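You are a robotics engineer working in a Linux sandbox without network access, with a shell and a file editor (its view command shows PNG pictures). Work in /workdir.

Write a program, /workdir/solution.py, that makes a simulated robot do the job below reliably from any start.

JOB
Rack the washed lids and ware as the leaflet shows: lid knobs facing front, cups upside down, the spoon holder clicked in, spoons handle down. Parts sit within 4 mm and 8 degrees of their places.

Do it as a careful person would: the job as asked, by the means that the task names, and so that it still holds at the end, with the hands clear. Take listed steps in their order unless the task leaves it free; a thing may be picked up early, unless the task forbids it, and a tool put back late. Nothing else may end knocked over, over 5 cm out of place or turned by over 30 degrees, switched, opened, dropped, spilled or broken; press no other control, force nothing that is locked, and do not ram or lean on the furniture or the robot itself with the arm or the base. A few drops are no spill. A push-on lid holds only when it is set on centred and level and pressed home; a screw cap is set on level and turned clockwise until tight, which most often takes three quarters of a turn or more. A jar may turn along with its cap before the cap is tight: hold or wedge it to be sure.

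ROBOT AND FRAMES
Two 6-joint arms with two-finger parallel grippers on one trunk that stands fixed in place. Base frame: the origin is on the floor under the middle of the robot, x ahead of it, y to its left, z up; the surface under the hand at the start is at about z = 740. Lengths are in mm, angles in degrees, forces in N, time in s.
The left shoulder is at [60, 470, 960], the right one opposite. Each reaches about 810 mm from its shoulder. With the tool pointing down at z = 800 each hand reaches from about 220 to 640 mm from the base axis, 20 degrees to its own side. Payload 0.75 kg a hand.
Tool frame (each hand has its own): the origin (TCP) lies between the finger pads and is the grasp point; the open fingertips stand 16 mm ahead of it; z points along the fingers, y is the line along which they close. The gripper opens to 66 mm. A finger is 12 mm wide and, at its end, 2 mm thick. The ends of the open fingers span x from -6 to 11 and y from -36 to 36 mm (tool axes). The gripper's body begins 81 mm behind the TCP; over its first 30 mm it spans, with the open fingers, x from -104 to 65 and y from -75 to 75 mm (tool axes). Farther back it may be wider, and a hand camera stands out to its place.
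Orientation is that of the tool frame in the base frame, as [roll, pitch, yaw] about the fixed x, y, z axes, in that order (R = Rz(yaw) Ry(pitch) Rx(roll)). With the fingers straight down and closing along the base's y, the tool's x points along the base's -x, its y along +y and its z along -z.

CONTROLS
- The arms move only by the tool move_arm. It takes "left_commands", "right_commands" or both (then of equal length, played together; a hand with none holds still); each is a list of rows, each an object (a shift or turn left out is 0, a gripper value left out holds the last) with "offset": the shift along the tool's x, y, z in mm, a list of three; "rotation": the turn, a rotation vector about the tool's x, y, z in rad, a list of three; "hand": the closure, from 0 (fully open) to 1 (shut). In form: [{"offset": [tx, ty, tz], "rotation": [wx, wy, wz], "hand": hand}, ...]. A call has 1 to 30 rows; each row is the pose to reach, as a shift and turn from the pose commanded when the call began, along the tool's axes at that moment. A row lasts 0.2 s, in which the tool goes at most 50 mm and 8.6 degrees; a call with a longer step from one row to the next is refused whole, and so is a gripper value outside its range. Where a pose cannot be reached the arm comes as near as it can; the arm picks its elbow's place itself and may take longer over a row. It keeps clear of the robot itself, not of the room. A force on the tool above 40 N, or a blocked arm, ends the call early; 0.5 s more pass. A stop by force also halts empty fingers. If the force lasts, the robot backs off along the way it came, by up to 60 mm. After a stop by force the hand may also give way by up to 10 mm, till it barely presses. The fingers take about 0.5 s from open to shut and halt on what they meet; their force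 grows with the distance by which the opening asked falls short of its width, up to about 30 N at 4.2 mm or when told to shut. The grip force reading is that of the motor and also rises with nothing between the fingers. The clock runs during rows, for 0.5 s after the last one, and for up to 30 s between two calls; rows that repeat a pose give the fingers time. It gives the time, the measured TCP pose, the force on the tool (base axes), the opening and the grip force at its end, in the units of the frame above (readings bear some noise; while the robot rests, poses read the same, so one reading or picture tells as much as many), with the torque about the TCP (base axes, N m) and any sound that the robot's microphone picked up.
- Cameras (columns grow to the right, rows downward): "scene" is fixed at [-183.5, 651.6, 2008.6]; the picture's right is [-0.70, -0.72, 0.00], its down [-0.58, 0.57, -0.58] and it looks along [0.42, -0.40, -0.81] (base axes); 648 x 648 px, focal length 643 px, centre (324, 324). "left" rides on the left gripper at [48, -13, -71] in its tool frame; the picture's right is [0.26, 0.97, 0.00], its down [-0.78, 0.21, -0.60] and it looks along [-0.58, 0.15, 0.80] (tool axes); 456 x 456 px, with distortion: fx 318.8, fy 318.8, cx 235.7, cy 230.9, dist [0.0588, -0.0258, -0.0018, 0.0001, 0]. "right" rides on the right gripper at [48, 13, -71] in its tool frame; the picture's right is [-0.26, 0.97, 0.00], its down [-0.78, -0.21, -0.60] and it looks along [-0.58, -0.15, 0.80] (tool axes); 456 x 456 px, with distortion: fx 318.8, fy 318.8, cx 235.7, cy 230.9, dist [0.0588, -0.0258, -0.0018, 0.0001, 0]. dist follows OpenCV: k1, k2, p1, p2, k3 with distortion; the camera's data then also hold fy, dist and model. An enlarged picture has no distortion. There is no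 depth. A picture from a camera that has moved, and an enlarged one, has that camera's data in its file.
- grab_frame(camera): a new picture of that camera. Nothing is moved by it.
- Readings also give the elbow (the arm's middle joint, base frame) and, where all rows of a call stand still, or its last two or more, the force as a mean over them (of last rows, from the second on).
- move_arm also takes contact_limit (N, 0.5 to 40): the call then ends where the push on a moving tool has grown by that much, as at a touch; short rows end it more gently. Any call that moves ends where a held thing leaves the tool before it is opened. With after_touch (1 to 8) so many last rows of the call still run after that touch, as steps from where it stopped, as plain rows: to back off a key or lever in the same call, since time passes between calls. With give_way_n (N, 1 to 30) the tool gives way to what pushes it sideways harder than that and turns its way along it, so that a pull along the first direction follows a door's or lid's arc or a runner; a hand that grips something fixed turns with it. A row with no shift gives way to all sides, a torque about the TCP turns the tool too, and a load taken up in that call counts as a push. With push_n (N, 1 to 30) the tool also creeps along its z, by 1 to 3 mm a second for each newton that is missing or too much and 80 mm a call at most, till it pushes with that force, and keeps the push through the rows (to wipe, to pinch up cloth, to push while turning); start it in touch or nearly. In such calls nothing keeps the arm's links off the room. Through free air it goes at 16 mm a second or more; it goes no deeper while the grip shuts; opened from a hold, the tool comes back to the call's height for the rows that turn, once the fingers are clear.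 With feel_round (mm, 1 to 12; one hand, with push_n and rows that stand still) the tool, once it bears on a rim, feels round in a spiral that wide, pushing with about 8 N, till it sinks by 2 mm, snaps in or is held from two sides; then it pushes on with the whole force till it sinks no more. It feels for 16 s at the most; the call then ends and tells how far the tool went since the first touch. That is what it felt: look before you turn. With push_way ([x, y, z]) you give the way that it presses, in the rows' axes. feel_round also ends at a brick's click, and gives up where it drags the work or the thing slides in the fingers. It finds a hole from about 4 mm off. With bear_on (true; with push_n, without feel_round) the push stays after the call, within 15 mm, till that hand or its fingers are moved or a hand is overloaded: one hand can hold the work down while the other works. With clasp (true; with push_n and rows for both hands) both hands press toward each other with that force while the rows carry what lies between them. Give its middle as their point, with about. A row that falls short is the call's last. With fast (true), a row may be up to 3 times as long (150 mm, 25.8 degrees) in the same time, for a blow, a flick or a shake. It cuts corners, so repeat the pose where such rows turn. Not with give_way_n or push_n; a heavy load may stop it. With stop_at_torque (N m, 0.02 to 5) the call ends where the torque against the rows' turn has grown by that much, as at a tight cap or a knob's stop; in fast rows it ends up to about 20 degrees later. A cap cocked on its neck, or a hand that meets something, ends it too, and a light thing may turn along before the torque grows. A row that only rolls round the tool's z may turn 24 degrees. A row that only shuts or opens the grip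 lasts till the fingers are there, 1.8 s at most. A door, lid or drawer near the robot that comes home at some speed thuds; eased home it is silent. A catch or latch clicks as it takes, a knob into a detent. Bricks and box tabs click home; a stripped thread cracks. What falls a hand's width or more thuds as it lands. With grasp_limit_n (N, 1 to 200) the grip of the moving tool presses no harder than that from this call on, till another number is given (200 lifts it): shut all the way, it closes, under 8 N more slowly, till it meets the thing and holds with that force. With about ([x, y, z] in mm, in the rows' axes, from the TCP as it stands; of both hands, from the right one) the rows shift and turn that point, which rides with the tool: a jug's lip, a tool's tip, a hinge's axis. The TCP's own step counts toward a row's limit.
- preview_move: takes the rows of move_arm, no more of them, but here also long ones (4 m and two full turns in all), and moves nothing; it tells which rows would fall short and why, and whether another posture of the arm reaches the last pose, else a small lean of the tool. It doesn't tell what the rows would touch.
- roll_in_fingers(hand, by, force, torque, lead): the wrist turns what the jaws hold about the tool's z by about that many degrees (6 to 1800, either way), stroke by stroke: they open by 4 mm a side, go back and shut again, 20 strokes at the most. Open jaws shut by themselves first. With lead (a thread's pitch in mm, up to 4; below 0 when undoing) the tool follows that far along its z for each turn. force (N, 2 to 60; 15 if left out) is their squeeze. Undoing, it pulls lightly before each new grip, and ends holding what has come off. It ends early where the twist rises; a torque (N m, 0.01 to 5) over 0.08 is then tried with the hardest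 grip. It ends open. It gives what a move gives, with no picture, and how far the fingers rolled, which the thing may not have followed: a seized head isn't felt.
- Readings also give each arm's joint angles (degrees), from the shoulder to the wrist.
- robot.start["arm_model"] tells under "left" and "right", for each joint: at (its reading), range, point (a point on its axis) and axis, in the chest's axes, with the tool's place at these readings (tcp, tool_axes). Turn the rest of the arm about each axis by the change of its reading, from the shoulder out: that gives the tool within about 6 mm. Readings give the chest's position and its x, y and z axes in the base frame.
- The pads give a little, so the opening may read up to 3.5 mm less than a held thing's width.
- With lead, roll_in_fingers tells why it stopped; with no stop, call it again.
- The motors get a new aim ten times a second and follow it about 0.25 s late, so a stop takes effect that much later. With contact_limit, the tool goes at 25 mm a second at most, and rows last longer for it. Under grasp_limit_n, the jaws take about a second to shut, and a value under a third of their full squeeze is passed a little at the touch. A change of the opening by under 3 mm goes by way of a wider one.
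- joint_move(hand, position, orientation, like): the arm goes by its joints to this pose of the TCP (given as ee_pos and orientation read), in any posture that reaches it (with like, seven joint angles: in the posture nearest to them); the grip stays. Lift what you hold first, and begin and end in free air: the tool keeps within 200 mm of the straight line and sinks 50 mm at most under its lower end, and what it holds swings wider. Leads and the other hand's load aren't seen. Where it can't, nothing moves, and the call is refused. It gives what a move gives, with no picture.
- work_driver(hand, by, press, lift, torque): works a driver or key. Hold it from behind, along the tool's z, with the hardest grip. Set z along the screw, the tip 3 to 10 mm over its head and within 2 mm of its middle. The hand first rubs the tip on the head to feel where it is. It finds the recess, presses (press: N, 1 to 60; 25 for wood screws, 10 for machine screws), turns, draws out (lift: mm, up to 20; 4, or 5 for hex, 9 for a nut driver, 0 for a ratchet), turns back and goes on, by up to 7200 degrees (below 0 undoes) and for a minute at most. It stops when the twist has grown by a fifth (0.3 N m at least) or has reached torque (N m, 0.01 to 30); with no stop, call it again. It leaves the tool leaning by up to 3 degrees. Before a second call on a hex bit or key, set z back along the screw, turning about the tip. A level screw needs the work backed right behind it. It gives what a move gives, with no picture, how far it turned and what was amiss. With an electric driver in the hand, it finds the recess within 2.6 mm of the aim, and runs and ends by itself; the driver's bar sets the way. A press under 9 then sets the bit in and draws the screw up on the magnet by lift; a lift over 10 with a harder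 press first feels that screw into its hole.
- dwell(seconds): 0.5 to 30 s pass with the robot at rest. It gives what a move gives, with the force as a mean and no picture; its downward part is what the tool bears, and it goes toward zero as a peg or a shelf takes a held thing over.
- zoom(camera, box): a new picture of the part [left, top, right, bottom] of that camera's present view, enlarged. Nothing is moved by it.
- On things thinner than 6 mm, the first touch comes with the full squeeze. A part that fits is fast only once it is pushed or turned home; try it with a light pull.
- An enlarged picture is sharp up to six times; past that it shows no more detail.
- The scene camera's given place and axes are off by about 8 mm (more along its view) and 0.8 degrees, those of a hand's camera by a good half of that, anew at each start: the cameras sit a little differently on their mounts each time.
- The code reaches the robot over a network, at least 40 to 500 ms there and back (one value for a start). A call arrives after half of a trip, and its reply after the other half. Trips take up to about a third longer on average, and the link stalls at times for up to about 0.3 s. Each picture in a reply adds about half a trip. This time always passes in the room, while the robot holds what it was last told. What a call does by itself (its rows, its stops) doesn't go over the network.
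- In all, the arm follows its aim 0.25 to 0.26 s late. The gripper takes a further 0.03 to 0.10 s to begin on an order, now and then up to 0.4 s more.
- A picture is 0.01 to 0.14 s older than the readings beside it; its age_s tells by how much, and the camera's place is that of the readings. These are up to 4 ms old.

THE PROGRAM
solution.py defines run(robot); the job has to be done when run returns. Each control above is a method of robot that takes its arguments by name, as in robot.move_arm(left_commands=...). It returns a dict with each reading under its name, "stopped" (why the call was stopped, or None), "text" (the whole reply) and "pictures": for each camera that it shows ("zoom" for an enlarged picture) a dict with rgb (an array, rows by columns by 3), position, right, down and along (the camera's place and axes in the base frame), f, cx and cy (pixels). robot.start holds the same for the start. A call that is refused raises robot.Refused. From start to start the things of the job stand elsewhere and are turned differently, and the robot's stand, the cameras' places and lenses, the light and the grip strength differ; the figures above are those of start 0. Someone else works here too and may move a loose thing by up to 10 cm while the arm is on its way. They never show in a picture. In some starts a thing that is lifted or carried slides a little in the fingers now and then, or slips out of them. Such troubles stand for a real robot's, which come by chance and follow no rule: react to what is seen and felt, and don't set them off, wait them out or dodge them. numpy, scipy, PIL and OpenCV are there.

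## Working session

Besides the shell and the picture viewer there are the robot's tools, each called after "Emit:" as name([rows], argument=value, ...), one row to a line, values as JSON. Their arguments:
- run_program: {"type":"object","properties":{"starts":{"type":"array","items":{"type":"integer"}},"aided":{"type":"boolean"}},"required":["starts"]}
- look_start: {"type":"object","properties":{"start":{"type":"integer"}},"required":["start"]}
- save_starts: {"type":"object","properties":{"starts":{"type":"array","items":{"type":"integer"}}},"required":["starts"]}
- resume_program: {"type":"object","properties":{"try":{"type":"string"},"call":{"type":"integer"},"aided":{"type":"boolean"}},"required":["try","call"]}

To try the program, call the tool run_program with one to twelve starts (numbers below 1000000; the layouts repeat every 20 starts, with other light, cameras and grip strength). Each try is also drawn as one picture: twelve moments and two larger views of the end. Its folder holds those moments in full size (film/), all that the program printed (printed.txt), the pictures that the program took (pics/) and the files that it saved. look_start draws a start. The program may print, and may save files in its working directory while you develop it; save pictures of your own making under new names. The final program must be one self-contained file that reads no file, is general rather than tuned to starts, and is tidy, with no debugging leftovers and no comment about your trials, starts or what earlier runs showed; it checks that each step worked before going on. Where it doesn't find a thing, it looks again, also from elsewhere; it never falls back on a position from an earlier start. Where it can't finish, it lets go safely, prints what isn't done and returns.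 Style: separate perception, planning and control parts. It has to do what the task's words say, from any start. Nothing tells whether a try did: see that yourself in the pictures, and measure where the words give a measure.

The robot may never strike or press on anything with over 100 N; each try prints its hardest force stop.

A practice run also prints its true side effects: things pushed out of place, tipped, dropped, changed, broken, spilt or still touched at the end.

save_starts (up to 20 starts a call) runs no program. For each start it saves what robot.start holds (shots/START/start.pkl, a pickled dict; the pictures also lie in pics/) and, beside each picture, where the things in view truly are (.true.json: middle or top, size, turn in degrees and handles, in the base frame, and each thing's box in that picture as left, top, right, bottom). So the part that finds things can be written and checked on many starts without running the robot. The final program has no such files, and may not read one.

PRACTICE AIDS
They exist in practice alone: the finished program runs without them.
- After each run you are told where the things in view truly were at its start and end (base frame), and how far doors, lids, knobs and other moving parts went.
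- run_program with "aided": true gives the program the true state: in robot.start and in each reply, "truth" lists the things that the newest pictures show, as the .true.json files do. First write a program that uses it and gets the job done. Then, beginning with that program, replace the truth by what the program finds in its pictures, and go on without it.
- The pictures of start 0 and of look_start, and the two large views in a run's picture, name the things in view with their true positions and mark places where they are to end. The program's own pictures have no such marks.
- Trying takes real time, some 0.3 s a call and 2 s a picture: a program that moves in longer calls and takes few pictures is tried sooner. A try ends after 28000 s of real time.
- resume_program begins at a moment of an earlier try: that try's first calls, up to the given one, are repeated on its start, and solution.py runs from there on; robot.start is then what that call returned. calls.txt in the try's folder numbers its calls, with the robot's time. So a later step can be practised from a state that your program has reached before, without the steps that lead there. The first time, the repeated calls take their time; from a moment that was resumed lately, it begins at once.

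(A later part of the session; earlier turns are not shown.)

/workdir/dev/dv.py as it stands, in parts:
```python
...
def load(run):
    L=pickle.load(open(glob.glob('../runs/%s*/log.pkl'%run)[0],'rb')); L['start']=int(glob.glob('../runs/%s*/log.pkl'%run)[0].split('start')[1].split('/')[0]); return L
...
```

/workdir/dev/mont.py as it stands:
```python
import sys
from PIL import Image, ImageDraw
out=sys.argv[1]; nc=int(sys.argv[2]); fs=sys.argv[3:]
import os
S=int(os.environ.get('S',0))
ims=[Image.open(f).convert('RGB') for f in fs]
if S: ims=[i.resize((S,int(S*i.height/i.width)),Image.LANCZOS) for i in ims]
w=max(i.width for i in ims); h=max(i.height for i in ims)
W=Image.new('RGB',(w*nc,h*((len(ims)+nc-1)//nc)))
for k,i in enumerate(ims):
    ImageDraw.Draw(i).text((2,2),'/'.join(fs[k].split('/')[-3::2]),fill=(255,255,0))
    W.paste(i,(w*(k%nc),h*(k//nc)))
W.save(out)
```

```bash
cd /workdir/dev; cat src/60_control.py src/70_job.py
```

```text
# ======================================================================================================================
# Control
# ======================================================================================================================

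HELD_UP = 4.0  # a tool that stays this far above its aim is resting on something


class Setback(Exception):
    """A step did not work."""


def joint_readings(reply, side):
    angles, sign = reply[side + "_joint angles"], MIRROR[side]
    return np.array([sign * angles[0], angles[1], angles[3], sign * angles[4], angles[5], sign * angles[6]], float)


class Arm:
    """Moves one arm in the world frame. Its joints are soft and have friction, so their aims lead the angles wanted."""

    def __init__(self, robot, side, calibration):
        self.robot, self.side, self.calibration = robot, side, calibration
        self.thing = self.grip = None  # what it holds, and that thing's pose in the tool frame
        self.aim, self.push, self.trim = None, np.zeros(6), np.zeros(6)
        self.read(robot.start)

    def read(self, reply):
        self.reply, self.width = reply, reply[self.side + "_width"]
        pose = shift(*reply[self.side + "_ee_pos"])
        pose[:3, :3] = Rotation.from_euler("xyz", reply[self.side + "_orientation"], degrees=True).as_matrix()
        self.readings = nearest_joints(inverse(shoulder_pose(self.side)) @ pose, joint_readings(reply, self.side))

    @property
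    def joints(self):
        return self.readings + self.calibration.offsets(self.side)

    @property
    def body(self):
        load = (self.thing.shape, self.grip) if self.thing else None
        return Body(self.side, self.calibration.shoulder(self.side), self.width, load)

    @property
    def tool(self):
        return self.calibration.shoulder(self.side) @ tool_pose(self.joints)

    def lead(self, joints, push):
        """The aims at which the joints come to these angles when pushed in these directions."""
        torques = gravity_torques(joints)
        sag = torques * [0, 0.15, 0.13, 0.2, 0.1, 0] + [0, 0.11, 0, 0, 0, 0]
        friction = np.array([0.1, 0.2 + 0.08 * abs(torques[1]), 0.38, 0.15, 0.12, 0.1])
        return joints - self.calibration.offsets(self.side) - sag + push * friction + self.trim

    def take_command(self):
        """Gives the arm an aim where it stands, so that later rows have a known pose to count from."""
        self.push, self.trim = np.zeros(6), np.zeros(6)
        aim = self.lead(self.joints, self.push)
        pose, sign = shoulder_pose(self.side) @ tool_pose(aim), MIRROR[self.side]
        self.read(self.robot.joint_move(
            hand=self.side, position=pose[:3, 3].tolist(), orientation=(Rotation.from_matrix(pose[:3, :3]).as_euler("xyz") / DEG).tolist(),
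            like=[float(a) for a in (sign * aim[0], aim[1], 0, aim[2], sign * aim[3], aim[4], sign * aim[5])]))
        self.aim = aim

    def play(self, aims):
        """Sends joint aims, one for each row."""
        for first in range(0, len(aims), 30):
            part = aims[first:first + 30]
            twists = to_twist(inverse(tool_pose(self.aim)) @ tool_pose(part))
            rows = [{"offset": t[:3].tolist(), "rotation": (t[3:] * DEG).tolist()} for t in twists]
            self.read(self.robot.move_arm(**{self.side + "_commands": rows}))
            self.aim = part[-1]
            if self.reply["stopped"] or "out of reach" in self.reply["text"]:
                self.aim = None
                raise Setback(f"the {self.side} arm was stopped: {self.reply['stopped'] or 'out of reach'}")

    def follow(self, path):
        """Passes through postures, one for each row."""
        if np.isnan(path).any():
            raise Setback(f"the {self.side} arm cannot reach that far")
        if self.aim is None:
            self.take_command()
        aims, last = [], self.joints
        for joints in path:
            moving = abs(joints - last) * JOINT_LEVERS > 0.45
            self.push, last = np.where(moving, np.sign(joints - last), self.push), np.where(moving, joints, last)
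            aims.append(self.lead(joints, self.push))
        self.play(np.array(aims))

    def travel(self, corners, step=None):
        """Goes through postures in straight joins, easing off at each. A row is at most step millimetres long."""
        step = step or (24.0 if self.thing else 38.0)
        path = []
        for start, end in zip(corners, corners[1:]):
            tools = tool_pose(between_joints(start, end, np.linspace(0, 1, 13)))
            twists = to_twist(inverse(tools[:-1]) @ tools[1:])
            count = math.ceil(12 * max(norm(twists[:, :3], axis=1).max(), 5.5 * norm(twists[:, 3:], axis=1).max(), 0.1) / step)
            speeds = np.r_[0.25, 0.6, np.ones(max(count - 1, 0)), 0.6, 0.25]
            path += list(between_joints(start, end, np.cumsum(speeds) / speeds.sum()))
        self.trim = self.trim / 2
        self.follow(np.array(path))

    def slide(self, tool, step=8.0):
        """Takes the tool along a straight line."""
        self.follow(self.body.line(self.tool, tool, step)[1:])

    def miss(self, tool, points):
        """How far points that ride with the tool are from where they would be at this tool pose."""
        return apply(self.tool, points) - apply(tool, points)

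    def steer(self, tool):
        """Trims the aims by what the joints now lack of a tool pose."""
        errors = np.nan_to_num(self.body.solve(tool, loosely=True) - self.joints)
        self.trim = np.clip(self.trim + np.where(errors * self.push > 0, 0.85, 0.5) * errors, -1.0, 1.0)

    def settle(self, tool, tolerance=1.0, points=np.zeros((1, 3)), weights=(1, 1, 1), tries=5):
        """Corrects the aim till the points are within the tolerance, and gives how far off they stay."""
        for attempt in range(tries + 1):
            miss = norm(self.miss(tool, points) * weights, axis=1).max()
            if miss < tolerance or attempt == tries:
                return miss
            self.steer(tool)
            self.follow(self.body.solve(tool, loosely=True)[None])

    def let_down(self, tool, heights, points):
        """Goes down through heights over a tool pose, steering at each, and gives the height at which it ends or is held up."""
        for height in heights:
            self.slide(shift(z=height) @ tool)
            lag = self.miss(shift(z=height) @ tool, points)[:, 2].mean()
            if lag > HELD_UP:
                break
            self.steer(shift(z=height + lag * (0.4 if height > 8 else 1.0)) @ tool)
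        return height + lag

    def set_opening(self, opening, **options):
        hand = float(np.clip(1 - opening / FULL_OPENING, 0, 1))
        self.read(self.robot.move_arm(**{self.side + "_commands": [{"hand": hand}]}, **options))


class Cameras:
    """Takes pictures and gives them their true poses."""

    def __init__(self, robot, calibration, arms):
        self.robot, self.calibration, self.arms = robot, calibration, arms
        self.lenses = robot.start["pictures"]
        self.scene_pose, self.scene_trusted = calibration.trunk() @ camera_pose(self.lenses["scene"]), False

    def blockers(self, name, without=None):
        """The robot as it stands, but for one held thing."""
        return Solids.join([ROBOT_TABLE] + [arm.body.solids(arm.joints, arm.thing is not without) for arm in self.arms.values()])

    def camera(self, name, without=None):
        pose = self.scene_pose if name == "scene" else self.calibration.camera(name, self.arms[name].readings)
        return Camera(self.lenses[name], pose, self.blockers(name, without))

    def take(self, name, points=None, border=0.0, without=None):
        """A view from a camera, enlarged to some points with a border of so many millimetres if they are given."""
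        camera = self.camera(name, without)
        half = np.inf
        if points is not None:
            pixels = np.clip(camera.project(points), 0, camera.size)
            half = max(np.ptp(pixels, axis=0).max() / 2 + border * camera.focal / norm(points.mean(0) - camera.eye), camera.size[0] / 11)
        if half < 0.42 * camera.size[0]:
            middle = np.clip((pixels.min(0) + pixels.max(0)) / 2, half + 1, camera.size - half - 1).astype(int)
            picture = self.robot.zoom(camera=name, box=[int(v) for v in np.r_[middle - int(half), middle + int(half)]])["pictures"]["zoom"]
        else:
            picture = self.robot.grab_frame(camera=name)["pictures"][name]
        if name == "scene":
            return View(picture, self.scene_pose, camera.blockers)
        arm = self.arms[name]
        arm.readings = nearest_joints(inverse(shoulder_pose(name)) @ camera_pose(picture) @ inverse(camera_mount(name)), arm.readings)
        return View(picture, self.calibration.camera(name, arm.readings), camera.blockers)


# ======================================================================================================================
# The job
# ======================================================================================================================

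RACK_POINTS = grid([-110, 0, 125], [-150, -50, 50, 150], [35])
SIDE_AREAS = {"left": (-230, 330, 180, 700), "right": (-290, 300, -720, -180)}  # x from, x to, y from, y to in the rack's frame
GRIP_SPREAD = [2.5, 0.8, 2.5, 3.0, 7.0, 3.0]  # how a thing may have shifted and turned in the fingers
FINGER_END = np.array([[PAD_MIDDLE, 0, FINGERTIP]])


class Cell:
    """The robot in its room: moves that keep clear of things, and looks at them."""

    def __init__(self, robot):
        self.calibration, self.room = Calibration(), Room()
        self.arms = {side: Arm(robot, side, self.calibration) for side in SIDES}
        self.cameras = Cameras(robot, self.calibration, self.arms)

    def obstacles(self, side):
        partner = self.arms[other(side)]
        return self.room.on_the_way() + partner.body.solids(partner.joints).grown(8)

    def go(self, side, joints, margin=16.0):
        arm = self.arms[side]
        if travel_length(arm.joints, joints) > 10:
            corners = plan_path(arm.body, arm.joints, joints, self.obstacles(side), margin)
            if corners is None:
                raise Setback(f"the {side} arm finds no free way")
            arm.travel(corners)

    def rest(self, side, points):
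        """Draws an arm back to where it hides least of some points from the scene camera."""
        arm, postures = self.arms[side], rest_postures(side)
        hidden = [arm.body.solids(joints).grown(15).hide(self.cameras.scene_pose[:3, 3], points).mean() for joints in postures]
        self.go(side, postures[np.argmin(hidden + travel_length(arm.joints, postures) / 20000)])

    def find_rack(self):
        """Gives the rack a first rough place, from the scene camera or else from a hand."""
        region = grid(range(300, 700, 60), range(-400, 300, 60), [30])
        for side in SIDES:
            self.rest(side, region)
        for name in ("scene",) + SIDES:
            if name != "scene":
                postures, _ = viewpoints(self.arms[name].body, region.mean(0), [480], [60, 75])
                self.go(name, postures[np.nanargmin(strain(postures))], 40.0)
            view = self.cameras.take(name, region if name == "scene" else None, 40)
            guesses = [shift(x, y) for x, y in grid([430, 550], [-260, -130, 0, 130])]
            found = [align_rack(guess, view, 110 / norm(guess[:3, 3] - view.eye) / DEG, range(-9, 10, 3)) for guess in guesses]
            pose = max(found, key=lambda pair: pair[0])[1]
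            way = pose[:3, 3] - view.eye
            pose = shift(*(view.eye - way * view.eye[2] / way[2])) @ rot_z(heading(pose))
            fit = sight_rack(pose, view, 1.5 if name == "scene" else 8.0)
            if fit.support > 0.55 and fit.seen > 0.3:
                self.calibration.first_rack = self.room.rack = pose
                return
            if name != "scene":
                self.rest(name, region)
        raise Setback("the rack was not found")

    def calibrate(self, side):
        """Looks at the rack from many sides till the arm's errors are known."""
        arm, calibration = self.arms[side], self.calibration
        postures, _ = viewpoints(arm.body, apply(self.room.rack, [10, 20, 30]), [290, 370], [32, 48, 64, 80], [-100, -50, 0, 50, 100])
        postures = postures[strain(postures) < 0.5]
        postures = postures[np.random.default_rng(0).permutation(len(postures))[:160]]
        sightings = 0
        for _ in range(16):
            margin = 38.0 if sightings < 2 else 20.0
            obstacles = self.obstacles(side)
            for index in telling_postures(calibration, side, postures, arm.joints):
                camera = Camera(self.cameras.lenses[side], arm.body.tool(postures[index]) @ camera_mount(side),
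                                ROBOT_TABLE + hand_solids(arm.width).moved(arm.body.tool(postures[index])))
                if camera.sees(apply(self.room.rack, RACK_POINTS)).mean() > 0.65 and arm.body.gap(postures[index], obstacles) > margin:
                    break
            else:
                break
            self.go(side, postures[index], margin)
            postures = np.delete(postures, index, 0)
            view = self.cameras.take(side)
            fit = sight_rack(self.room.rack, view, np.clip(2.5 * calibration.doubt(side, arm.readings), 1.0, 15.0))
            if fit.support > 0.58:
                calibration.add(side, arm.readings, inverse(fit.pose) @ view.pose, fit.covariance)
                self.room.rack = calibration.rack()
                sightings += 1
            if sightings >= 9:
                return
        if sightings < 5:
            raise Setback(f"the {side} hand does not see the rack well enough")

    def calibrate_scene_camera(self):
        view = self.cameras.take("scene", apply(self.room.rack, RACK_POINTS), 40)
        fit = sight_rack(self.room.rack, view, 3.0)
        self.cameras.scene_trusted = fit.support > 0.55 and fit.seen > 0.3
        if self.cameras.scene_trusted:
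            self.cameras.scene_pose = self.room.rack @ inverse(fit.pose) @ view.pose

    def overlook(self, side, points, distances, count=1, earlier=(), subject=None, margin=22.0, zoom=True):
        """Views of some points from an arm's camera, each as clear and from as new a direction as can be."""
        arm, partner, target, views = self.arms[side], self.arms[other(side)], points.mean(0), []
        postures, eyes = viewpoints(arm.body, target, distances, [25, 40, 54, 66, 78] if subject else [42, 54, 66, 78], [-35, 0, 35])
        ways, earlier = unit(eyes - target), [unit(view.eye - target) for view in earlier]
        obstacles = self.obstacles(side)
        screens = self.room.near_work([subject]) + partner.body.solids(partner.joints, partner.thing is not subject)
        for _ in range(count):
            likeness = np.max([abs(ways @ way) for way in earlier], 0) if earlier else 0.0
            costs = strain(postures) + travel_length(arm.joints, postures) / 4000 + norm(eyes - target, axis=1) / 800
            costs += 1.5 * likeness ** 3 - (0.0 if subject else 0.8) * ways[:, 2]
            index = clearest_view(arm.body, self.cameras.lenses[side], postures, costs, points, screens, obstacles, margin)
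            if index is None:
                break
            self.go(side, postures[index])
            views.append(self.cameras.take(side, points if zoom else None, 35, subject))
            earlier.append(ways[index])
        return views

    def scene_views(self, points, border, subject=None):
        """The scene camera's view of some points, if it can see them."""
        if self.cameras.scene_trusted and self.cameras.camera("scene", subject).sees(points).mean() > 0.2:
            return [self.cameras.take("scene", points, border, subject)]
        return []

    def survey(self, side):
        """Finds the ware on one side of the rack."""
        x0, x1, y0, y1 = SIDE_AREAS[side]
        points = apply(self.room.rack, grid(np.linspace(x0, x1, 5), np.linspace(y0, y1, 5), [30]))
        self.rest(side, points)
        views = self.scene_views(points, 10)
        missing = dict(WARE[side])
        for parts in ((points[:15], points[10:]), (points[0::5], points[4::5], points[20:]), (points[1::5], points[3::5])):
            for part in parts:
                views += self.overlook(side, part, [340, 400], 2 if len(part) > 5 else 1, zoom=False)
            chart = Chart(views, self.room.rack @ shift(x0 - 60, y0 - 40), (x1 - x0 + 100, y1 - y0 + 80))
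            for kind in missing:
                poses = find_things(kind, missing[kind], chart, self.room.near_work()) if missing[kind] else []
                self.room.things += [Thing(kind, pose) for pose in poses]
                missing[kind] -= len(poses)
            if not any(missing.values()):
                break
        self.rest(side, apply(self.room.rack, RACK_POINTS))

    def prepare(self):
        self.find_rack()
        for side in SIDES:
            self.calibrate(side)
            self.rest(side, apply(self.room.rack, RACK_POINTS))
        self.calibrate_scene_camera()
        for side in SIDES:
            self.survey(side)
        self.room.surveyed = True

    def sight(self, thing, views):
        """Updates a resting thing's pose, and tells whether the views show it there or near by."""
        others = self.room.near_work([thing])
        fit = fit_resting(thing.kind, thing.pose, views, others)
        if convincing(thing.kind, fit) and fit.support > LEAST_SUPPORT.get(thing.kind, 0.72) + 0.06:
            thing.pose = fit.pose
            return True
        corner = shift(thing.pose[0, 3] - 220, thing.pose[1, 3] - 220)
        poses = find_things(thing.kind, 1, Chart(views, corner, (440, 440)), self.room.ware([thing])) + [fit.pose] * convincing(thing.kind, fit)
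        thing.pose = poses[0] if poses else thing.pose
        return bool(poses)

    def check_grip(self, side, views):
        """Measures how a held thing sits in the fingers."""
        arm, thing = self.arms[side], self.arms[side].thing
        fit = Fit(thing.shape, arm.tool @ arm.grip, GRIP_SPREAD, views, self.room.near_work(), arm.tool @ shift(PAD_MIDDLE, 0, 8))
        arm.grip, thing.pose = inverse(arm.tool) @ fit.pose, fit.pose
        return fit

    def watch(self, side, thing):
        """Views of a thing that is at one hand: from that hand, from the scene camera and from the other hand."""
        points = thing.points()
        views = [self.cameras.take(side, without=thing)] + self.scene_views(points, 25, thing)
        return views + self.overlook(other(side), points, [230, 320, 420], 1, views[:1], thing, 40.0)


class Job(Cell):
    """Carries the things to their places."""

    def bodies(self):
        return {side: arm.body for side, arm in self.arms.items()}

    def holder(self, thing):
        return next((side for side, arm in self.arms.items() if arm.thing is thing), None)

    def station(self, thing, place):
        return Station(self.room.rack @ place.aim, place.rise, self.room.near_work([thing]))

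    def reach(self, side, tool, tolerance):
        """Brings the open fingers in along their own axis."""
        arm = self.arms[side]
        for back in (14.0, 5.0):
            arm.slide(tool @ shift(z=-back))
            arm.steer(tool @ shift(z=-back))
        arm.slide(tool)
        if arm.settle(tool, tolerance, FINGER_END) > 3.5:
            raise Setback(f"the {side} hand does not get to its grip")

    def pick(self, thing, leg):
        arm, grips, giver = self.arms[leg.side], GRIPS[thing.kind], self.holder(thing)
        arm.set_opening(grips.opening)
        views = []
        if not giver:
            views = self.scene_views(thing.points(), 110) + self.overlook(leg.side, thing.points(), [240, 300], 1, subject=thing, zoom=False)
            if not self.sight(thing, views):
                raise Setback(f"the {thing.kind} is not in sight")
        for _ in range(4):
            expected = leg.start.pose = thing.pose
            _, tools = plan_transfer(arm.body, grips, [leg.start, leg.end])
            if tools is None:
                raise Setback(f"no grip for the {thing.kind}")
            self.go(leg.side, arm.body.solve(tools[0] @ shift(z=-BACK_OFF)))
            if giver:
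                self.check_grip(giver, [self.cameras.take(side, without=thing) for side in SIDES] + self.scene_views(thing.points(), 25, thing))
            elif not self.sight(thing, views + [self.cameras.take(leg.side)]):
                raise Setback(f"the {thing.kind} is not in sight")
            if norm(apply(thing.pose @ inverse(expected), tools[0][:3, 3]) - tools[0][:3, 3]) < 6:
                break
        tool = thing.pose @ inverse(expected) @ tools[0]
        self.reach(leg.side, tool, 1.0)
        arm.set_opening(0.0)
        if giver:
            self.let_go(giver)
        arm.thing, arm.grip, thing.held, thing.place = thing, inverse(tool) @ thing.pose, True, None
        if not giver:
            arm.slide(shift(z=LIFT) @ tool)
        self.check_grip(leg.side, [self.cameras.take(leg.side, without=thing)] + self.scene_views(thing.points(), 25, thing))

    def let_go(self, side):
        arm, thing = self.arms[side], self.arms[side].thing
        thing.pose, thing.held, arm.thing = arm.tool @ arm.grip, False, None
        tool = arm.tool
        arm.set_opening(GRIPS[thing.kind].opening)
        arm.slide(tool @ shift(z=-BACK_OFF))

    def put(self, side, station):
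        arm, thing = self.arms[side], self.arms[side].thing
        _, tools = plan_transfer(arm.body, GRIPS[thing.kind].only(arm.grip), [station])
        goal = tools[0] @ arm.grip
        self.go(side, arm.body.solve(shift(z=station.rise) @ tools[0]))
        thing.pose = arm.tool @ arm.grip
        if station.in_air:
            return
        self.check_grip(side, self.watch(side, thing))
        tool = goal @ inverse(arm.grip)
        points = apply(inverse(tool), lowest_points(apply(goal, thing.shape.balls[:, :3])))
        arm.slide(shift(z=station.rise) @ tool)
        arm.settle(shift(z=station.rise) @ tool, 1.0, points, (1, 1, 0.3))
        arm.let_down(tool, np.linspace(station.rise, 5, math.ceil(station.rise / 10) + 1)[1:], points)
        self.check_grip(side, [self.cameras.take(name, None if name == side else thing.points(), 25, thing) for name in SIDES])
        tool = goal @ inverse(arm.grip)
        arm.settle(shift(z=3) @ tool, 0.8, points, (1, 1, 0.3))
        arm.let_down(tool, [0.5] if thing.kind != "holder" else [0, -3, -6, -9, -12], points)
        self.let_go(side)
        views = self.watch(side, thing)
        fit = Fit(thing.shape, goal, [2.5, 2.5, 2.5, 4, 4, 4], views, self.room.near_work([thing]))
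        thing.pose = fit.pose
        self.rest(other(side), thing.points())

    def bring(self, thing, place):
        while thing.place is not place:
            target = self.station(thing, place)
            leg = plan_leg(self.bodies(), self.room, thing, target)
            if leg is None:
                raise Setback(f"no way to bring the {thing.kind} to its place")
            self.rest(other(leg.side), thing.points())
            self.pick(thing, leg)
            self.put(leg.side, leg.end)
            if leg.end.in_air:
                taker = other(leg.side)
                self.pick(thing, Leg(taker, leg.end.twin, target))
                self.rest(leg.side, thing.points())
                self.put(taker, target)
            if leg.end is target or leg.end.in_air:
                thing.place = place

    def fill(self, place):
        things = [thing for thing in self.room.things if thing.kind == place.kind and thing.place is None]
        thing = min(things, key=lambda t: t.pose[0, 3])
        if thing.kind in LID_SIZES:
            self.room.level_patches.append((thing.pose[:3, 3].copy(), LID_SIZES[thing.kind][0]))
        self.bring(thing, place)
```

```bash
cd /workdir/dev; cat dbg.py mk.py build.sh dv.py sf.py g2.py
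```

```text
import pickle, time, traceback, base64, zlib
np.set_printoptions(precision=1,suppress=True,linewidth=220)
LOG=[]; VIEWS=[]; QUIET=[True]; CALLS=[0]; CHECK={}; MOVES=[]
def slim(view):
    return dict(pic=dict(rgb=view.rgb.astype(np.uint8),f=view.focal,cx=view.centre[0]+.5,cy=view.centre[1]+.5,dist=view.lens),pose=view.pose,blockers=(view.blockers.poses,view.blockers.halves,view.blockers.rounds))
def vid(view):
    if not hasattr(view,'id'): view.id=len(VIEWS); VIEWS.append(slim(view))
    return view.id
def wrap(cls,name):
    def deco(f):
        old=getattr(cls,name); setattr(cls,name,lambda *a,**k:f(old,*a,**k))
    return deco
@wrap(Cameras,'take')
def _(old,self,name,*a,**k):
    v=old(self,name,*a,**k); vid(v); VIEWS[-1]['name']=name; return v
@wrap(Fit,'__init__')
def _(old,self,shape,guess,spread,views,others=Solids(),pivot=None,search=True,**k):
    old(self,shape,guess,spread,views,others,pivot,search,**k)
    kind=[k for k,s in SHAPES.items() if s is shape]; kind=kind[0] if kind else 'rack'
    if search or kind=='rack':
        LOG.append(dict(kind=kind,guess=guess,spread=spread,views=[vid(v) for v in views],others=(others.poses,others.halves,others.rounds),pivot=pivot,search=search,pose=self.pose,support=self.support,seen=self.seen,call=CALLS[0]))
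        if not QUIET[0]: print('  fit#%d'%(len(LOG)-1),kind,LOG[-1]['views'],'sup %.2f'%self.support,(np.array(self.supports)*100).astype(int),'seen %.1f'%self.seen,'tw',self.twist)
@wrap(Arm,'settle')
def _(old,self,tool,tol=1.0,points=np.zeros((1,3)),*a,**k):
    n=CALLS[0]; m0=self.miss(tool,points).mean(0); r=old(self,tool,tol,points,*a,**k); print('  settle',m0,'->',self.miss(tool,points).mean(0),'%d calls'%(CALLS[0]-n)); return r
@wrap(Arm,'let_down')
def _(old,self,tool,heights,points,*a,**k):
    out=[]; sl=self.slide
    def slide(t,*a,**k):
        sl(t,*a,**k); m=self.miss(t,points).mean(0); out.append('%.0f:(%.1f %.1f %.1f|%.0f)'%(t[2,3]-tool[2,3],*m,self.reply[self.side+'_ft_force'][2]))
    self.slide=slide
    try: r=old(self,tool,heights,points,*a,**k)
    finally: del self.slide; print('  down',' '.join(out))
    return r
@wrap(Arm,'set_opening')
def _(old,self,o,**k):
    old(self,o,**k)
    if o==0: print('  shut: width %.1f force %.1f'%(self.width,self.reply[self.side+'_gripper_force']),'az %.0f el %.0f'%(math.degrees(math.atan2(self.tool[1,2],self.tool[0,2])),math.degrees(math.asin(-self.tool[2,2]))),self.joints.round())
class Proxy:
    def __init__(self,robot): self.robot=robot; self.start=robot.start; self.Refused=robot.Refused
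    def __getattr__(self,name):
        def call(**k):
            r=getattr(self.robot,name)(**k); CALLS[0]+=1; t=r['text']
            MOVES.append((CALLS[0],name,k,{a:b for a,b in r.items() if a!='pictures'}))
            extra=[l for l in t.split('\n') if not l.startswith(('left_','right_','time','chest')) and l.strip() and name not in('zoom','grab_frame')]
            if r.get('stopped') or any(w in t.lower() for w in ('click','thud','sound','heard','crack')): print('  !! call',CALLS[0],name,r.get('stopped'),' / '.join(extra)[:400])
            return r
        return call
def snapshot(job):
    A={s:dict({k:v for k,v in a.__dict__.items() if k not in('robot','calibration','thing','reply')},thing=job.room.things.index(a.thing) if a.thing else None) for s,a in job.arms.items()}
    names=[p.name for p in PLACES]
    return pickle.dumps(dict(call=CALLS[0],cal=job.calibration.__dict__,arms=A,scene=(job.cameras.scene_pose,job.cameras.scene_trusted),lenses={n:dict(p,rgb=np.zeros(np.shape(p['rgb']),np.uint8)) for n,p in job.cameras.lenses.items()},
        room={k:v for k,v in job.room.__dict__.items() if k!='things'},things=[(t.kind,{k:v for k,v in t.__dict__.items() if k not in('shape','place')},t.place.name if t.place else None) for t in job.room.things]))
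def restore(robot,blob):
    d=pickle.loads(zlib.decompress(base64.b64decode(blob))); robot.start=dict(robot.start,pictures=d['lenses']); job=Job(robot); CALLS[0]=d['call']
    job.calibration.__dict__.update(d['cal']); job.room.__dict__.update(d['room']); job.cameras.scene_pose,job.cameras.scene_trusted=d['scene']
    for kind,dd,pl in d['things']:
        t=Thing(kind,dd['pose']); t.__dict__.update(dd); t.place=next((p for p in PLACES if p.name==pl),None); job.room.things.append(t)
    for s,a in job.arms.items():
        a.__dict__.update(d['arms'][s]); a.thing=None if a.thing is None else job.room.things[a.thing]
    return job
PLACES=leaflet_places()
def dump(**k): pickle.dump(dict(views=VIEWS,fits=LOG,check=CHECK,moves=MOVES,**k),open('log.pkl','wb'))
def dev_run(robot,steps,blob=None):
    robot=Proxy(robot); job=None
    try:
        if blob: job=restore(robot,blob)
        else: job=Job(robot); job.prepare(); print('found',len(job.room.things),'rack',job.room.rack[:2,3],'%.1f'%heading(job.room.rack))
        QUIET[0]=False
        for i in steps:
            CHECK[i]=snapshot(job); print('STEP',i,PLACES[i].kind,'call',CALLS[0]); job.fill(PLACES[i])
        CHECK['end']=snapshot(job); print('END call',CALLS[0])
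    except Exception: print(traceback.format_exc()[-900:])
    print('cpu %.0f'%time.process_time()); dump(rack=job.room.rack,things=[(t.kind,t.pose) for t in job.room.things])
SERVO=[]
@wrap(Arm,'follow')
def _(old,self,path):
    j0=self.joints.copy(); old(self,path); SERVO.append(dict(call=CALLS[0],side=self.side,j0=j0,goal=path[-1],j1=self.joints.copy(),aim=self.aim+self.calibration.offsets(self.side),push=self.push.copy(),trim=self.trim.copy(),n=len(path),held=self.thing.kind if self.thing else None))
@wrap(Job,'fill')
def _(old,self,place):
    old(self,place); t=[t for t in self.room.things if t.place is place]
    if t:
        P=inverse(self.room.rack)@t[0].pose; d=P[:3,3]-place.pose[:3,3]; k=0 if place.kind=='spoon' else 2
        print('  RESULT',place.name,'off',d,'axis off',(P[:3,k]-place.pose[:3,k])/DEG,'x axis',P[:3,2-k]/DEG if place.kind in('spoon','holder') else '')
_dump=dump
def dump(**k): _dump(servo=SERVO,**k)
"""mk.py STEPS [RUN KEY] [extra.py]: builds solution.py for those steps, resuming from a checkpoint of a run"""
import sys,pickle,glob,base64,zlib,subprocess
extra=[a for a in sys.argv if a.endswith('.py')][1:]; A=[a for a in sys.argv if not a.endswith('.py')]
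blob=None
if len(A)>1:
    f=glob.glob('/workdir/runs/%s*/log.pkl'%A[1])[0]; b=pickle.load(open(f,'rb'))['check'][A[2] if A[2]=='end' else int(A[2])]
    blob=base64.b64encode(zlib.compress(b)).decode(); print('try',f.split('/')[-2],'call',pickle.loads(b)['call'])
open('/tmp/run.py','w').write('\ndef run(robot): dev_run(robot,%s,%r)\n'%(A[0],blob))
subprocess.run(['./build.sh','dbg.py',*extra,'/tmp/run.py'],cwd='/workdir/dev')
#!/bin/bash
# build.sh [extra files]: sources (+ development files) -> solution.py
cd /workdir/dev; cat src/*.py > lib.py; cat lib.py "$@" > ../solution.py; python3 -c "import ast;ast.parse(open('/workdir/solution.py').read())"
from lib import *
import pickle, json, time, sys, glob
from PIL import Image
np.set_printoptions(precision=2,suppress=True,linewidth=200)
def tile(ims,nc,out='/tmp/a.png'):
    h=max(i.shape[0] for i in ims); w=max(i.shape[1] for i in ims)
    W=np.zeros((h*((len(ims)+nc-1)//nc),w*nc,3),np.uint8)
    for k,i in enumerate(ims): W[h*(k//nc):h*(k//nc)+i.shape[0],w*(k%nc):w*(k%nc)+i.shape[1]]=i
    Image.fromarray(W).save(out)
def show(view,items,size=456,crop=None,label='',gamma=.75,others=Solids(),raw=False):
    """items: (shape,pose); crop: margin factor round the first item"""
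    pts=[]
    for shape,pose in items:
        o=Outline(shape,pose,view,others)
        if len(o): pts.append((o.trace(pose)[0],o.match(pose,.9*max(1.5,.8*o.scale))[3]))
    n=view.rgb.shape[0]; c=np.array([n/2,n/2]); h=n/2
    if crop and pts: lo,hi=pts[0][0].min(0),pts[0][0].max(0); c=(lo+hi)/2; h=min(max((hi-lo).max()/2*crop,20),n/2); c=np.clip(c,h,n-h)
    s=size/2/h; sg=-1 if view.pose[2,1]>0 else 1; s*=sg; M=np.array([[s,0,size/2-s*c[0]],[0,s,size/2-s*c[1]]])
    im=cv2.warpAffine((255*(view.rgb/255)**gamma).astype(np.uint8),M,(size,size),flags=cv2.INTER_CUBIC)
    for u,f in ([] if raw else pts):
        for q,ok in zip(u@M[:,:2].T+M[:,2],f): cv2.circle(im,tuple(np.round(q*16).astype(int)),14,(0,255,0) if ok else (255,0,0),-1,cv2.LINE_AA,4)
    cv2.putText(im,label,(2,12),0,.45,(255,255,0),1,cv2.LINE_AA); return im
def rd(r,side):
    q=r[side+'_joint angles']; s=MIRROR[side]; return np.array([s*q[0],q[1],q[3],s*q[4],q[5],s*q[6]])
def pic_joints(pic,side,near): return nearest_joints(inverse(shoulder_pose(side))@camera_pose(pic)@inverse(camera_mount(side)),near)
KIND={'side plate':'plate','large pot lid':'large lid','medium pot lid':'medium lid','small pot lid':'small lid','tea tumbler':'tumbler','chutney bowl':'bowl','dessert spoon':'spoon','spoon holder':'holder'}
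def mkview(v): return View(v['pic'],v['pose'],Solids(*v['blockers']))
def load(run):
    L=pickle.load(open(glob.glob('../runs/%s*/log.pkl'%run)[0],'rb')); L['start']=int(glob.glob('../runs/%s*/log.pkl'%run)[0].split('start')[1].split('/')[0]); return L
def truth(start,rack=None):
    T=json.load(open('/workdir/shots/%d/pics/000_scene.true.json'%(start%20)))['things']
    r=[t for t in T if t['name']=='draining rack'][0]; R=shift(r['centre'][0],r['centre'][1])@rot_z(r['yaw']+90)
    M=np.eye(4) if rack is None else rack@inverse(R); out=[]
    for t in T:
        if t['name'] in KIND:
            k=KIND[t['name']]; z=t['foot_top_z'][0]-740 if k!='spoon' else t['centre'][2]-740
            out.append((k,M@shift(t['centre'][0],t['centre'][1],z)@rot_z(t['yaw'])))
    return out,M@R
"""sf.py RUN fit ids...: shows logged fits; env RAW=1 without overlay, SZ size, NC columns"""
from dv import *
import os
L=load(sys.argv[1]); ims=[]
for i in map(int,sys.argv[2:]):
    f=L['fits'][i]; sh=SHAPES.get(f['kind'],RACK)
    for v in f['views']:
        ims.append(show(mkview(L['views'][v]),[(sh,f['pose'])],size=int(os.environ.get('SZ',440)),crop=float(os.environ.get('CROP',1.3)),label='f%d v%d %s'%(i,v,L['views'][v]['name']),others=Solids(*f['others']),raw=os.environ.get('RAW')))
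tile(ims,int(os.environ.get('NC',4)))
from g1 import *
for st in map(int,sys.argv[1:]) if sys.argv[1:] else range(20):
    room=room_of(st); line='%2d %4.0f %4.0f'%(st,*room.rack[:2,3]); t0=time.time()
    room.level_patches=[(t.pose[:3,3].copy(),LID_SIZES[t.kind][0]) for t in room.things if t.kind in LID_SIZES]
    for pl in leaflet_places():
        th=min((t for t in room.things if t.kind==pl.kind and t.place is None),key=lambda t:t.pose[0,3])
        Z=Station(room.rack@pl.pose,pl.rise,room.near_work([th])); G=GRIPS[th.kind]
        if pl.kind in('tumbler',):
            leg=plan_leg(B,room,th,Z); line+=' | '+pl.kind[0]
            if leg is None: line+=' NONE'
            else:
                c,tl=plan_transfer(B[leg.side],G,[leg.start,leg.end]); line+=' %s %.1f'%(leg.side[0],c)
                if leg.end is not Z:
                    line+=' '+str(np.round(apply(inverse(room.rack),leg.end.pose[:3,3])[:2]).astype(int))
                    line+=' %.1f'%plan_transfer(B[other(leg.side)],G,[Station(leg.end.pose,leg.end.rise,Z.obstacles),Z])[0]
        th.pose=Z.pose; th.place=pl
    print(line,'%.0fs'%(time.time()-t0),flush=True)
```

```bash
cd /workdir/dev; cat g1.py; cat ../runs/013_start3/printed.txt | tail -40; cat ../runs/012_start3/printed.txt | tail -40; python3 - <<'E'
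import pickle
L=pickle.load(open('/workdir/runs/013_start3/log.pkl','rb'))
print(L['moves'][5][3]['text'])
E
```

```text
from dv import *
def room_of(st):
    T,R=truth(st); room=Room(); room.rack=R; room.surveyed=True; room.things=[Thing(k,p) for k,p in T]; return room
def desc(t): return '(az %4.0f el %3.0f)'%(math.degrees(math.atan2(t[1,2],t[0,2])),math.degrees(math.asin(-t[2,2])))
B={s:Body(s,shift(z=-740)@shoulder_pose(s),66) for s in SIDES}
if __name__=='__main__':
  for st in range(20):
    room=room_of(st); line='%2d %4.0f %4.0f'%(st,*room.rack[:2,3]); t0=time.time()
    for pl in leaflet_places():
        th=min((t for t in room.things if t.kind==pl.kind and t.place is None),key=lambda t:t.pose[0,3])
        side='left' if th.pose[1,3]>room.rack[1,3] else 'right'; ob=room.near_work([th]); G=GRIPS[th.kind]
        A=Station(th.pose,40,ob); Z=Station(room.rack@pl.pose,pl.rise,ob)
        c,tools=plan_transfer(B[side],G,[A,Z])
        line+=' %s%4.1f'%(pl.kind[0] if pl.kind!='spoon' else '',c)
        if c==np.inf: line+='[%s%s]'%('' if plan_transfer(B[side],G,[A])[0]<np.inf else 'A','' if plan_transfer(B[side],G,[Z])[0]<np.inf else 'Z')
        th.pose=Z.pose; th.place=pl
    print(line,'%.0fs'%(time.time()-t0),flush=True)
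STEP 0 plate call 78
  fit#0 plate [0, 1] sup 0.97 [ 95 100] seen 1.5 tw [ 0.5  0.4 -0.5  0.2  0.6 -0. ]
  fit#1 plate [0, 1, 2] sup 0.96 [ 95 100  88] seen 1.8 tw [-0.  0.  0. -0.  0. -0.]
  settle [0.8 0.1 0.7] -> [0.7 0.  0.6] 2 calls
  shut: width 3.1 force 31.4 az -49 el 70 [ 25.  53.  64. -23.  58.  -5.]
  fit#2 plate [3, 4] sup 0.95 [94 95] seen 0.6 tw [ 1.   0.6 -0.4  0.3  1.   3. ]
  fit#3 plate [5, 6, 7] sup 0.84 [33 91 83] seen 2.0 tw [-0.8  1.1 -0.3  0.9 -3.4  0.5]
  settle [ 0.9 -0.2 -0.9] -> [-0.4  0.8  0.1] 3 calls
  down 47:(1.8 1.6 4.5|3)
  fit#4 plate [8, 9] sup 0.83 [81 97] seen 1.1 tw [ 1.5 -0.4 -0.9  0.1 -0.1 -0.7]
l=CALLS[0],side=self.side,j0=j0,goal=path[-1],j1=self.joints.copy(),aim=self.aim+self.calibration.offsets(self.side),push=self.push.copy(),trim=self.trim.copy(),n=len(path),held=self.thing.kind if self.thing else None))
                           ~~~^^^^^^^^^^^
  File "solution.py", line 1337, in follow
    self.play(np.array(aims))
    ~~~~~~~~~^^^^^^^^^^^^^^^^
  File "solution.py", line 1320, in play
    self.read(self.robot.move_arm(**{self.side + "_commands": rows}))
              ~~~~~~~~~~~~~~~~~~~^^^^^^^^^^^^^^^^^^^^^^^^^^^^^^^^^^^
  File "solution.py", line 1749, in call
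    r=getattr(self.robot,name)(**k); CALLS[0]+=1; t=r['text']
           ~~~~~~~~~~~~^^
Refused: row 1 steps farther than a row can; nothing moved

cpu 4
STEP 0 plate call 78
0
1
  fit#0 plate [2, 3] sup 0.98 [ 96 100] seen 1.3 tw [ 0.6  0.2 -0.4  0.   0.4 -0. ]
  fit#1 plate [2, 3, 4] sup 0.96 [ 96 100  92] seen 1.6 tw [ 0.   0.   0.1 -0.1  0.  -0. ]
  settle [-0.6  0.9  0.9] -> [ 1.3 -0.1  0.8] 5 calls
  shut: width 3.4 force 30.9 az -49 el 69 [ 25.  53.  64. -24.  58.  -4.]
  fit#2 plate [5, 6] sup 0.96 [94 96] seen 0.6 tw [ 1.   0.6 -0.4  0.2  0.6  2.9]
  fit#3 plate [7, 8, 9] sup 0.84 [13 90 84] seen 2.0 tw [-0.5  0.9  0.3  0.9 -0.3  0.1]
  settle [-1.9 -2.3 -6.7] -> [ 0.2 -0.3 -2.2] 1 calls
  down 47:(-0.8 -0.5 -2.7|3) 38:(-2.0 2.3 0.9|4) 29:(0.8 -0.4 -1.1|5) 20:(0.9 -0.4 -0.6|5) 11:(1.7 -1.7 -0.5|5) 4:(-0.0 -0.8 -1.6|6) 1:(1.1 -0.3 -1.3|5) -2:(0.9 0.2 1.1|4) -5:(1.3 0.3 3.8|6) -8:(2.0 0.0 6.3|8)
  fit#4 plate [10, 11] sup 0.88 [93 86] seen 1.1 tw [ 3.3  1.7 -5.   2.1 -5.9 -0. ]
STEP 1 large lid call 125
  fit#5 large lid [12, 13] sup 0.89 [88 88] seen 1.7 tw [ 1.2 -0.5 -0.7 -0.   0.1  0. ]
  fit#6 large lid [12, 13, 14] sup 0.87 [91 75 98] seen 2.4 tw [-1.4  1.1  1.2  0.1 -0.2 -0. ]
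  settle [-0.3  0.2 -0.3] -> [-0.3  0.2 -0.3] 0 calls
  shut: width 40.3 force 30.5 az 13 el 78 [-21.  59.  44.   7.  67. 145.]
  fit#7 large lid [15, 16] sup 0.90 [89 90] seen 1.0 tw [ 0.7 -0.   0.5 -0.4 -0.3 -0.1]
  fit#8 large lid [17, 18, 19] sup 0.91 [84 95 89] seen 1.6 tw [-0.   0.1  1.1  2.2  4.9 -0.5]
  settle [-0.9  2.5 -3.8] -> [ 0.8 -0.9  1.6] 5 calls
  down 47:(0.7 0.3 -0.1|5) 38:(0.4 1.0 0.1|4) 29:(0.5 -1.0 0.2|4) 20:(-0.2 -0.5 0.3|4) 11:(-0.7 -0.3 -0.8|6) 4:(0.0 -0.4 0.8|5) 1:(-0.1 -0.3 0.6|6) -2:(0.4 -0.4 1.7|7) -5:(2.0 -0.5 4.6|6)
  fit#9 large lid [20, 21, 22] sup 0.86 [95 86 79] seen 2.4 tw [ 0.6  0.9  8.2 -4.7  8.4 -0.1]
END call 170
cpu 10
taken
```

View /workdir/start0/pics/000_scene.png

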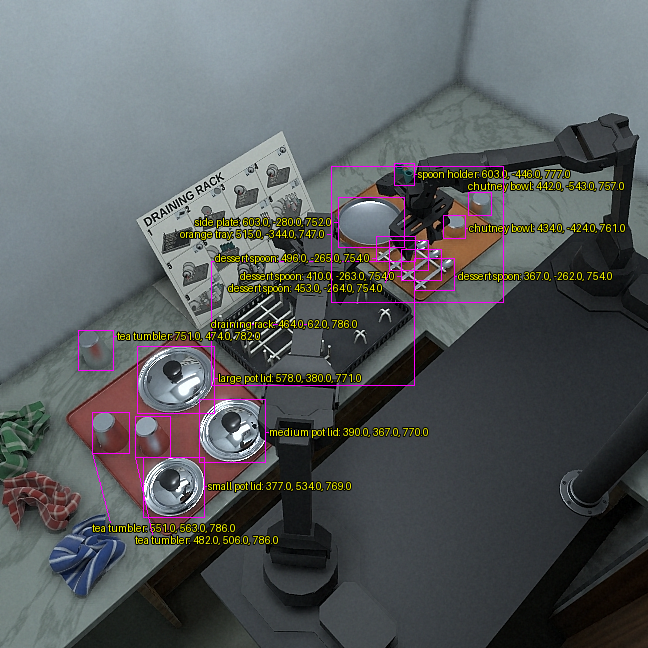

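```bash
cd /workdir/dev; cat > x1.py <<'E'
from dv import *
L=load('013')
for s in L['servo']:
    print(s['call'],s['side'][0],'n%2d'%s['n'],'d',(s['goal']-s['j0']).round(1),'err',(s['j1']-s['goal']),'push',s['push'].astype(int),'trim',s['trim'].round(1))
for m in L['moves'][:8]: print(m[0],m[1],repr(m[3]['text'])[:700])
E
python3 x1.py; ls ../runs/002_start1/pics ../runs/003_start0/pics | head -60; ls /workdir /tmp/*.png
```

```text
81 r n22 d [ 39.2  87.9 -69.3   4.9 -13.3  88.7] err [-0.11 -0.15 -0.08  0.03  0.18  0.01] push [ 1  1 -1  1 -1  1] trim [0. 0. 0. 0. 0. 0.]
83 r n22 d [ 13.1  -1.9  22.7 -27.7 -15.4 -92.4] err [-0.02 -0.32 -0.23 -0.04  0.24  0.07] push [ 1 -1  1 -1 -1 -1] trim [0. 0. 0. 0. 0. 0.]
85 r n 5 d [-1.2  4.5 -1.1 -0.6 -3.2  0. ] err [ 0.1  -0.03 -0.06 -0.19  0.17  0.05] push [-1  1 -1 -1 -1 -1] trim [0. 0. 0. 0. 0. 0.]
86 r n 2 d [-0.4  1.1 -0.3  0.  -0.9 -0. ] err [-0.2  -0.15 -0.22  0.1  -0.07 -0.36] push [-1  1 -1 -1 -1 -1] trim [-0.1  0.   0.   0.1 -0.1 -0. ]
87 r n 1 d [ 0.   0.8 -0.  -0.2 -0.3  0.4] err [-0.03 -0.03 -0.08  0.01 -0.06 -0.12] push [-1  1 -1 -1 -1  1] trim [ 0.   0.2  0.1  0.  -0.1  0.1]
88 r n 1 d [ 0.   0.   0.1 -0.   0.1  0.1] err [ 0.04 -0.1   0.11 -0.32 -0.23  0.5 ] push [-1  1  1 -1 -1  1] trim [ 0.   0.2  0.2  0.  -0.1  0.2]
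89 r n 1 d [-0.   0.1 -0.1  0.3  0.2 -0.5] err [-0.09  0.   -0.18  0.23  0.05 -0.44] push [-1  1 -1  1  1 -1] trim [-0.   0.3  0.1  0.2  0.  -0. ]
91 r n 5 d [ 0.2 -4.2  0.   0.7  4.  -1. ] err [-0.07  0.36  0.45  0.39 -0.18  0.08] push [ 1 -1 -1  1  1 -1] trim [-0.   0.3  0.1  0.2  0.  -0. ]
95 r n54 d [  18.6    1.7    3.  -106.8  -30.5  -59.5] err [-0.11  0.22 -0.13  0.45 -0.23 -0.77] push [ 1  1 -1 -1 -1 -1] trim [-0.   0.1  0.1  0.1  0.  -0. ]
98 l n26 d [-91.6  54.2 -18.5 -55.  -38.2  32.7] err [-0.04  0.08 -0.61  0.65  0.24 -0.71] push [-1  1 -1 -1 -1  1] trim [0. 0. 0. 0. 0. 0.]
100 r n 2 d [ 0.1  1.1  0.  -6.5  3.3  5.8] err [-0.05  0.19 -0.54  0.64 -0.5  -0.95] push [ 1  1 -1 -1  1  1] trim [-0.   0.1  0.1  0.1  0.  -0. ]
101 r n 1 d [ 0.1 -0.2  0.5 -0.6  0.5  1. ] err [-0.    0.18  0.55 -0.06  0.12  0.04] push [ 1 -1  1 -1  1  1] trim [ 0.   0.   0.3 -0.5  0.4  0.8]
102 r n 1 d [ 0.  -0.2 -0.6  0.1 -0.1 -0. ] err [ 0.02  0.14  0.2  -0.45  0.14  0.48] push [ 1 -1 -1 -1 -1  1] trim [ 0.  -0.1  0.1 -0.4  0.4  0.8]
103 r n 1 d [-0.  -0.1 -0.2  0.5 -0.1 -0.5] err [-0.01  0.03 -0.01 -0.34 -0.06  0.36] push [ 1 -1 -1  1 -1 -1] trim [ 0.  -0.2 -0.1 -0.2  0.3  0.5]
104 r n 2 d [ 0.   0.9 -0.1 -0.5  0.6  0.6] err [-0.01 -0.01 -0.54 -0.15 -0.09 -0.15] push [ 1  1 -1 -1  1  1] trim [ 0.  -0.2 -0.1 -0.2  0.3  0.5]
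79 move_arm "time: 272.1\nleft_ee_pos: [114.4, 653.8, 1117.9]\nleft_orientation: [-179.0, 11.9, -104.6]\nleft_ft_force: [0.1, 0.9, 0.0]\nleft_mean force: [0.11, 0.77, 0.07]\nleft_moment: [-0.01, -0.01, -0.02]\nleft_width: 66.0\nleft_gripper_force: 0.0\nleft_joint angles: [-74.3, -38.2, 0.0, 112.6, 0.7, 93.7, 1.1]\nleft_elbow: [23.0, 337.1, 1233.0]\nright_ee_pos: [224.0, -557.9, 1115.6]\nright_orientation: [-176.4, 9.7, 156.8]\nright_ft_force: [3.7, -2.1, 4.1]\nright_mean force: [4.39, -2.72, 4.12]\nright_moment: [0.03, -0.22, 0.02]\nright_width: 16.1\nright_gripper_force: 0.0\nright_joint angles: [-24.6, -37.9, 0.0, 112.7, -3.4, 95.5, -1.7]\nright_elbow: [-65.0, -412.9, 1233.0]\nright joints allow a tur
80 zoom '4.10 times; it has an f, cx and cy of its own'
81 move_arm "time: 278.0\nleft_ee_pos: [114.3, 653.8, 1117.9]\nleft_orientation: [-179.0, 11.9, -104.6]\nleft_ft_force: [0.3, -0.1, 0.0]\nleft_moment: [0.0, -0.01, -0.01]\nleft_width: 66.0\nleft_gripper_force: 0.1\nleft_joint angles: [-74.3, -38.2, 0.0, 112.6, 0.7, 93.7, 1.1]\nleft_elbow: [23.1, 336.2, 1233.1]\nright_ee_pos: [623.1, -319.0, 892.8]\nright_orientation: [175.4, -1.3, 107.4]\nright_ft_force: [-17.6, -4.5, 0.0]\nright_moment: [-0.1, 0.3, 0.04]\nright_width: 16.1\nright_gripper_force: 0.0\nright_joint angles: [14.5, 49.8, 0.0, 43.4, 1.6, 82.3, 86.9]\nright_elbow: [319.1, -403.0, 1108.0]\nright joints allow a turn about the tool's z of: [80.0, -260.0]\nchest position: [-0.1, -0.1, 960.0]\nches
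82 grab_frame 'taken'
83 move_arm "time: 283.7\nleft_ee_pos: [114.3, 653.7, 1117.9]\nleft_orientation: [-179.0, 11.9, -104.6]\nleft_ft_force: [0.8, 0.0, 0.5]\nleft_moment: [-0.02, -0.06, 0.0]\nleft_width: 66.0\nleft_gripper_force: 0.1\nleft_joint angles: [-74.3, -38.2, 0.0, 112.6, 0.7, 93.7, 1.1]\nleft_elbow: [23.1, 336.2, 1233.1]\nright_ee_pos: [578.3, -291.7, 816.2]\nright_orientation: [-156.5, -4.8, -137.5]\nright_ft_force: [12.1, 5.5, -4.0]\nright_moment: [0.17, -0.01, -0.05]\nright_width: 16.1\nright_gripper_force: 0.0\nright_joint angles: [27.5, 47.4, 0.0, 66.2, -26.1, 66.9, -5.6]\nright_elbow: [292.0, -350.0, 1119.0]\nright joints allow a turn about the tool's z of: [180.0, -170.0]\nchest position: [-0.1, -0.1, 960.0]
84 grab_frame 'taken'
85 move_arm "time: 285.9\nleft_ee_pos: [114.3, 653.7, 1117.9]\nleft_orientation: [-179.0, 11.9, -104.6]\nleft_ft_force: [0.0, 0.5, 0.3]\nleft_moment: [0.02, 0.01, 0.03]\nleft_width: 66.0\nleft_gripper_force: 0.1\nleft_joint angles: [-74.3, -38.2, 0.0, 112.6, 0.7, 93.7, 1.1]\nleft_elbow: [23.1, 336.2, 1233.1]\nright_ee_pos: [585.3, -300.9, 779.2]\nright_orientation: [-156.6, -5.3, -137.1]\nright_ft_force: [-13.3, -5.8, 2.7]\nright_moment: [-0.12, 0.34, -0.21]\nright_width: 16.1\nright_gripper_force: 0.1\nright_joint angles: [26.3, 51.8, 0.0, 65.3, -26.9, 63.6, -5.5]\nright_elbow: [304.2, -348.9, 1099.2]\nright joints allow a turn about the tool's z of: [180.0, -170.0]\nchest position: [-0.1, -0.1, 960.0]
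86 move_arm "time: 286.9\nleft_ee_pos: [114.3, 653.7, 1117.9]\nleft_orientation: [-179.0, 11.9, -104.6]\nleft_ft_force: [0.9, 1.0, -0.5]\nleft_moment: [0.02, -0.05, 0.02]\nleft_width: 66.0\nleft_gripper_force: 0.1\nleft_joint angles: [-74.3, -38.2, 0.0, 112.6, 0.7, 93.7, 1.1]\nleft_elbow: [23.1, 336.2, 1233.1]\nright_ee_pos: [589.6, -304.2, 772.3]\nright_orientation: [-156.8, -4.9, -137.0]\nright_ft_force: [-6.8, -3.0, 3.9]\nright_moment: [-0.29, 0.2, -0.1]\nright_width: 16.1\nright_gripper_force: 0.1\nright_joint angles: [25.6, 52.8, 0.0, 64.8, -26.8, 62.6, -5.8]\nright_elbow: [308.0, -351.0, 1093.9]\nright joints allow a turn about the tool's z of: [180.0, -170.0]\nchest position: [-0.1, -0.1, 960.0]\
../runs/002_start1/pics:
000_left.json
000_left.png
000_right.json
000_right.png
000_scene.json
000_scene.png

../runs/003_start0/pics:
000_left.json
000_left.png
000_right.json
000_right.png
000_scene.json
000_scene.png
003_scene.json
003_scene.png
004_zoom.json
004_zoom.png
005_zoom.json
005_zoom.png
006_zoom.json
006_zoom.png
007_zoom.json
007_zoom.png
009_right.json
009_right.png
011_zoom.json
011_zoom.png
012_zoom.json
012_zoom.png
013_zoom.json
013_zoom.png
014_zoom.json
014_zoom.png
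015_zoom.json
015_zoom.png
016_zoom.json
016_zoom.png
017_zoom.json
017_zoom.png
018_zoom.json
018_zoom.png
019_zoom.json
019_zoom.png
/tmp/a.png
/tmp/b.png
/tmp/m0.png
/tmp/m1.png
/tmp/m2.png
/tmp/m3.png

/workdir:
dev
pics
runs
shots
solution.py
start0
```

```bash
cd /workdir/dev; python3 mont.py /tmp/a.png 5 ../runs/003_start0/pics/0{04,05,06,07,11,12,13,14,15,16,17,18,19}_zoom.png; python3 -c "
from PIL import Image; im=Image.open('/tmp/a.png'); print(im.size); im.thumbnail((1800,1800)); im.save('/tmp/a.png')"
```

```text
(3240, 1944)
```

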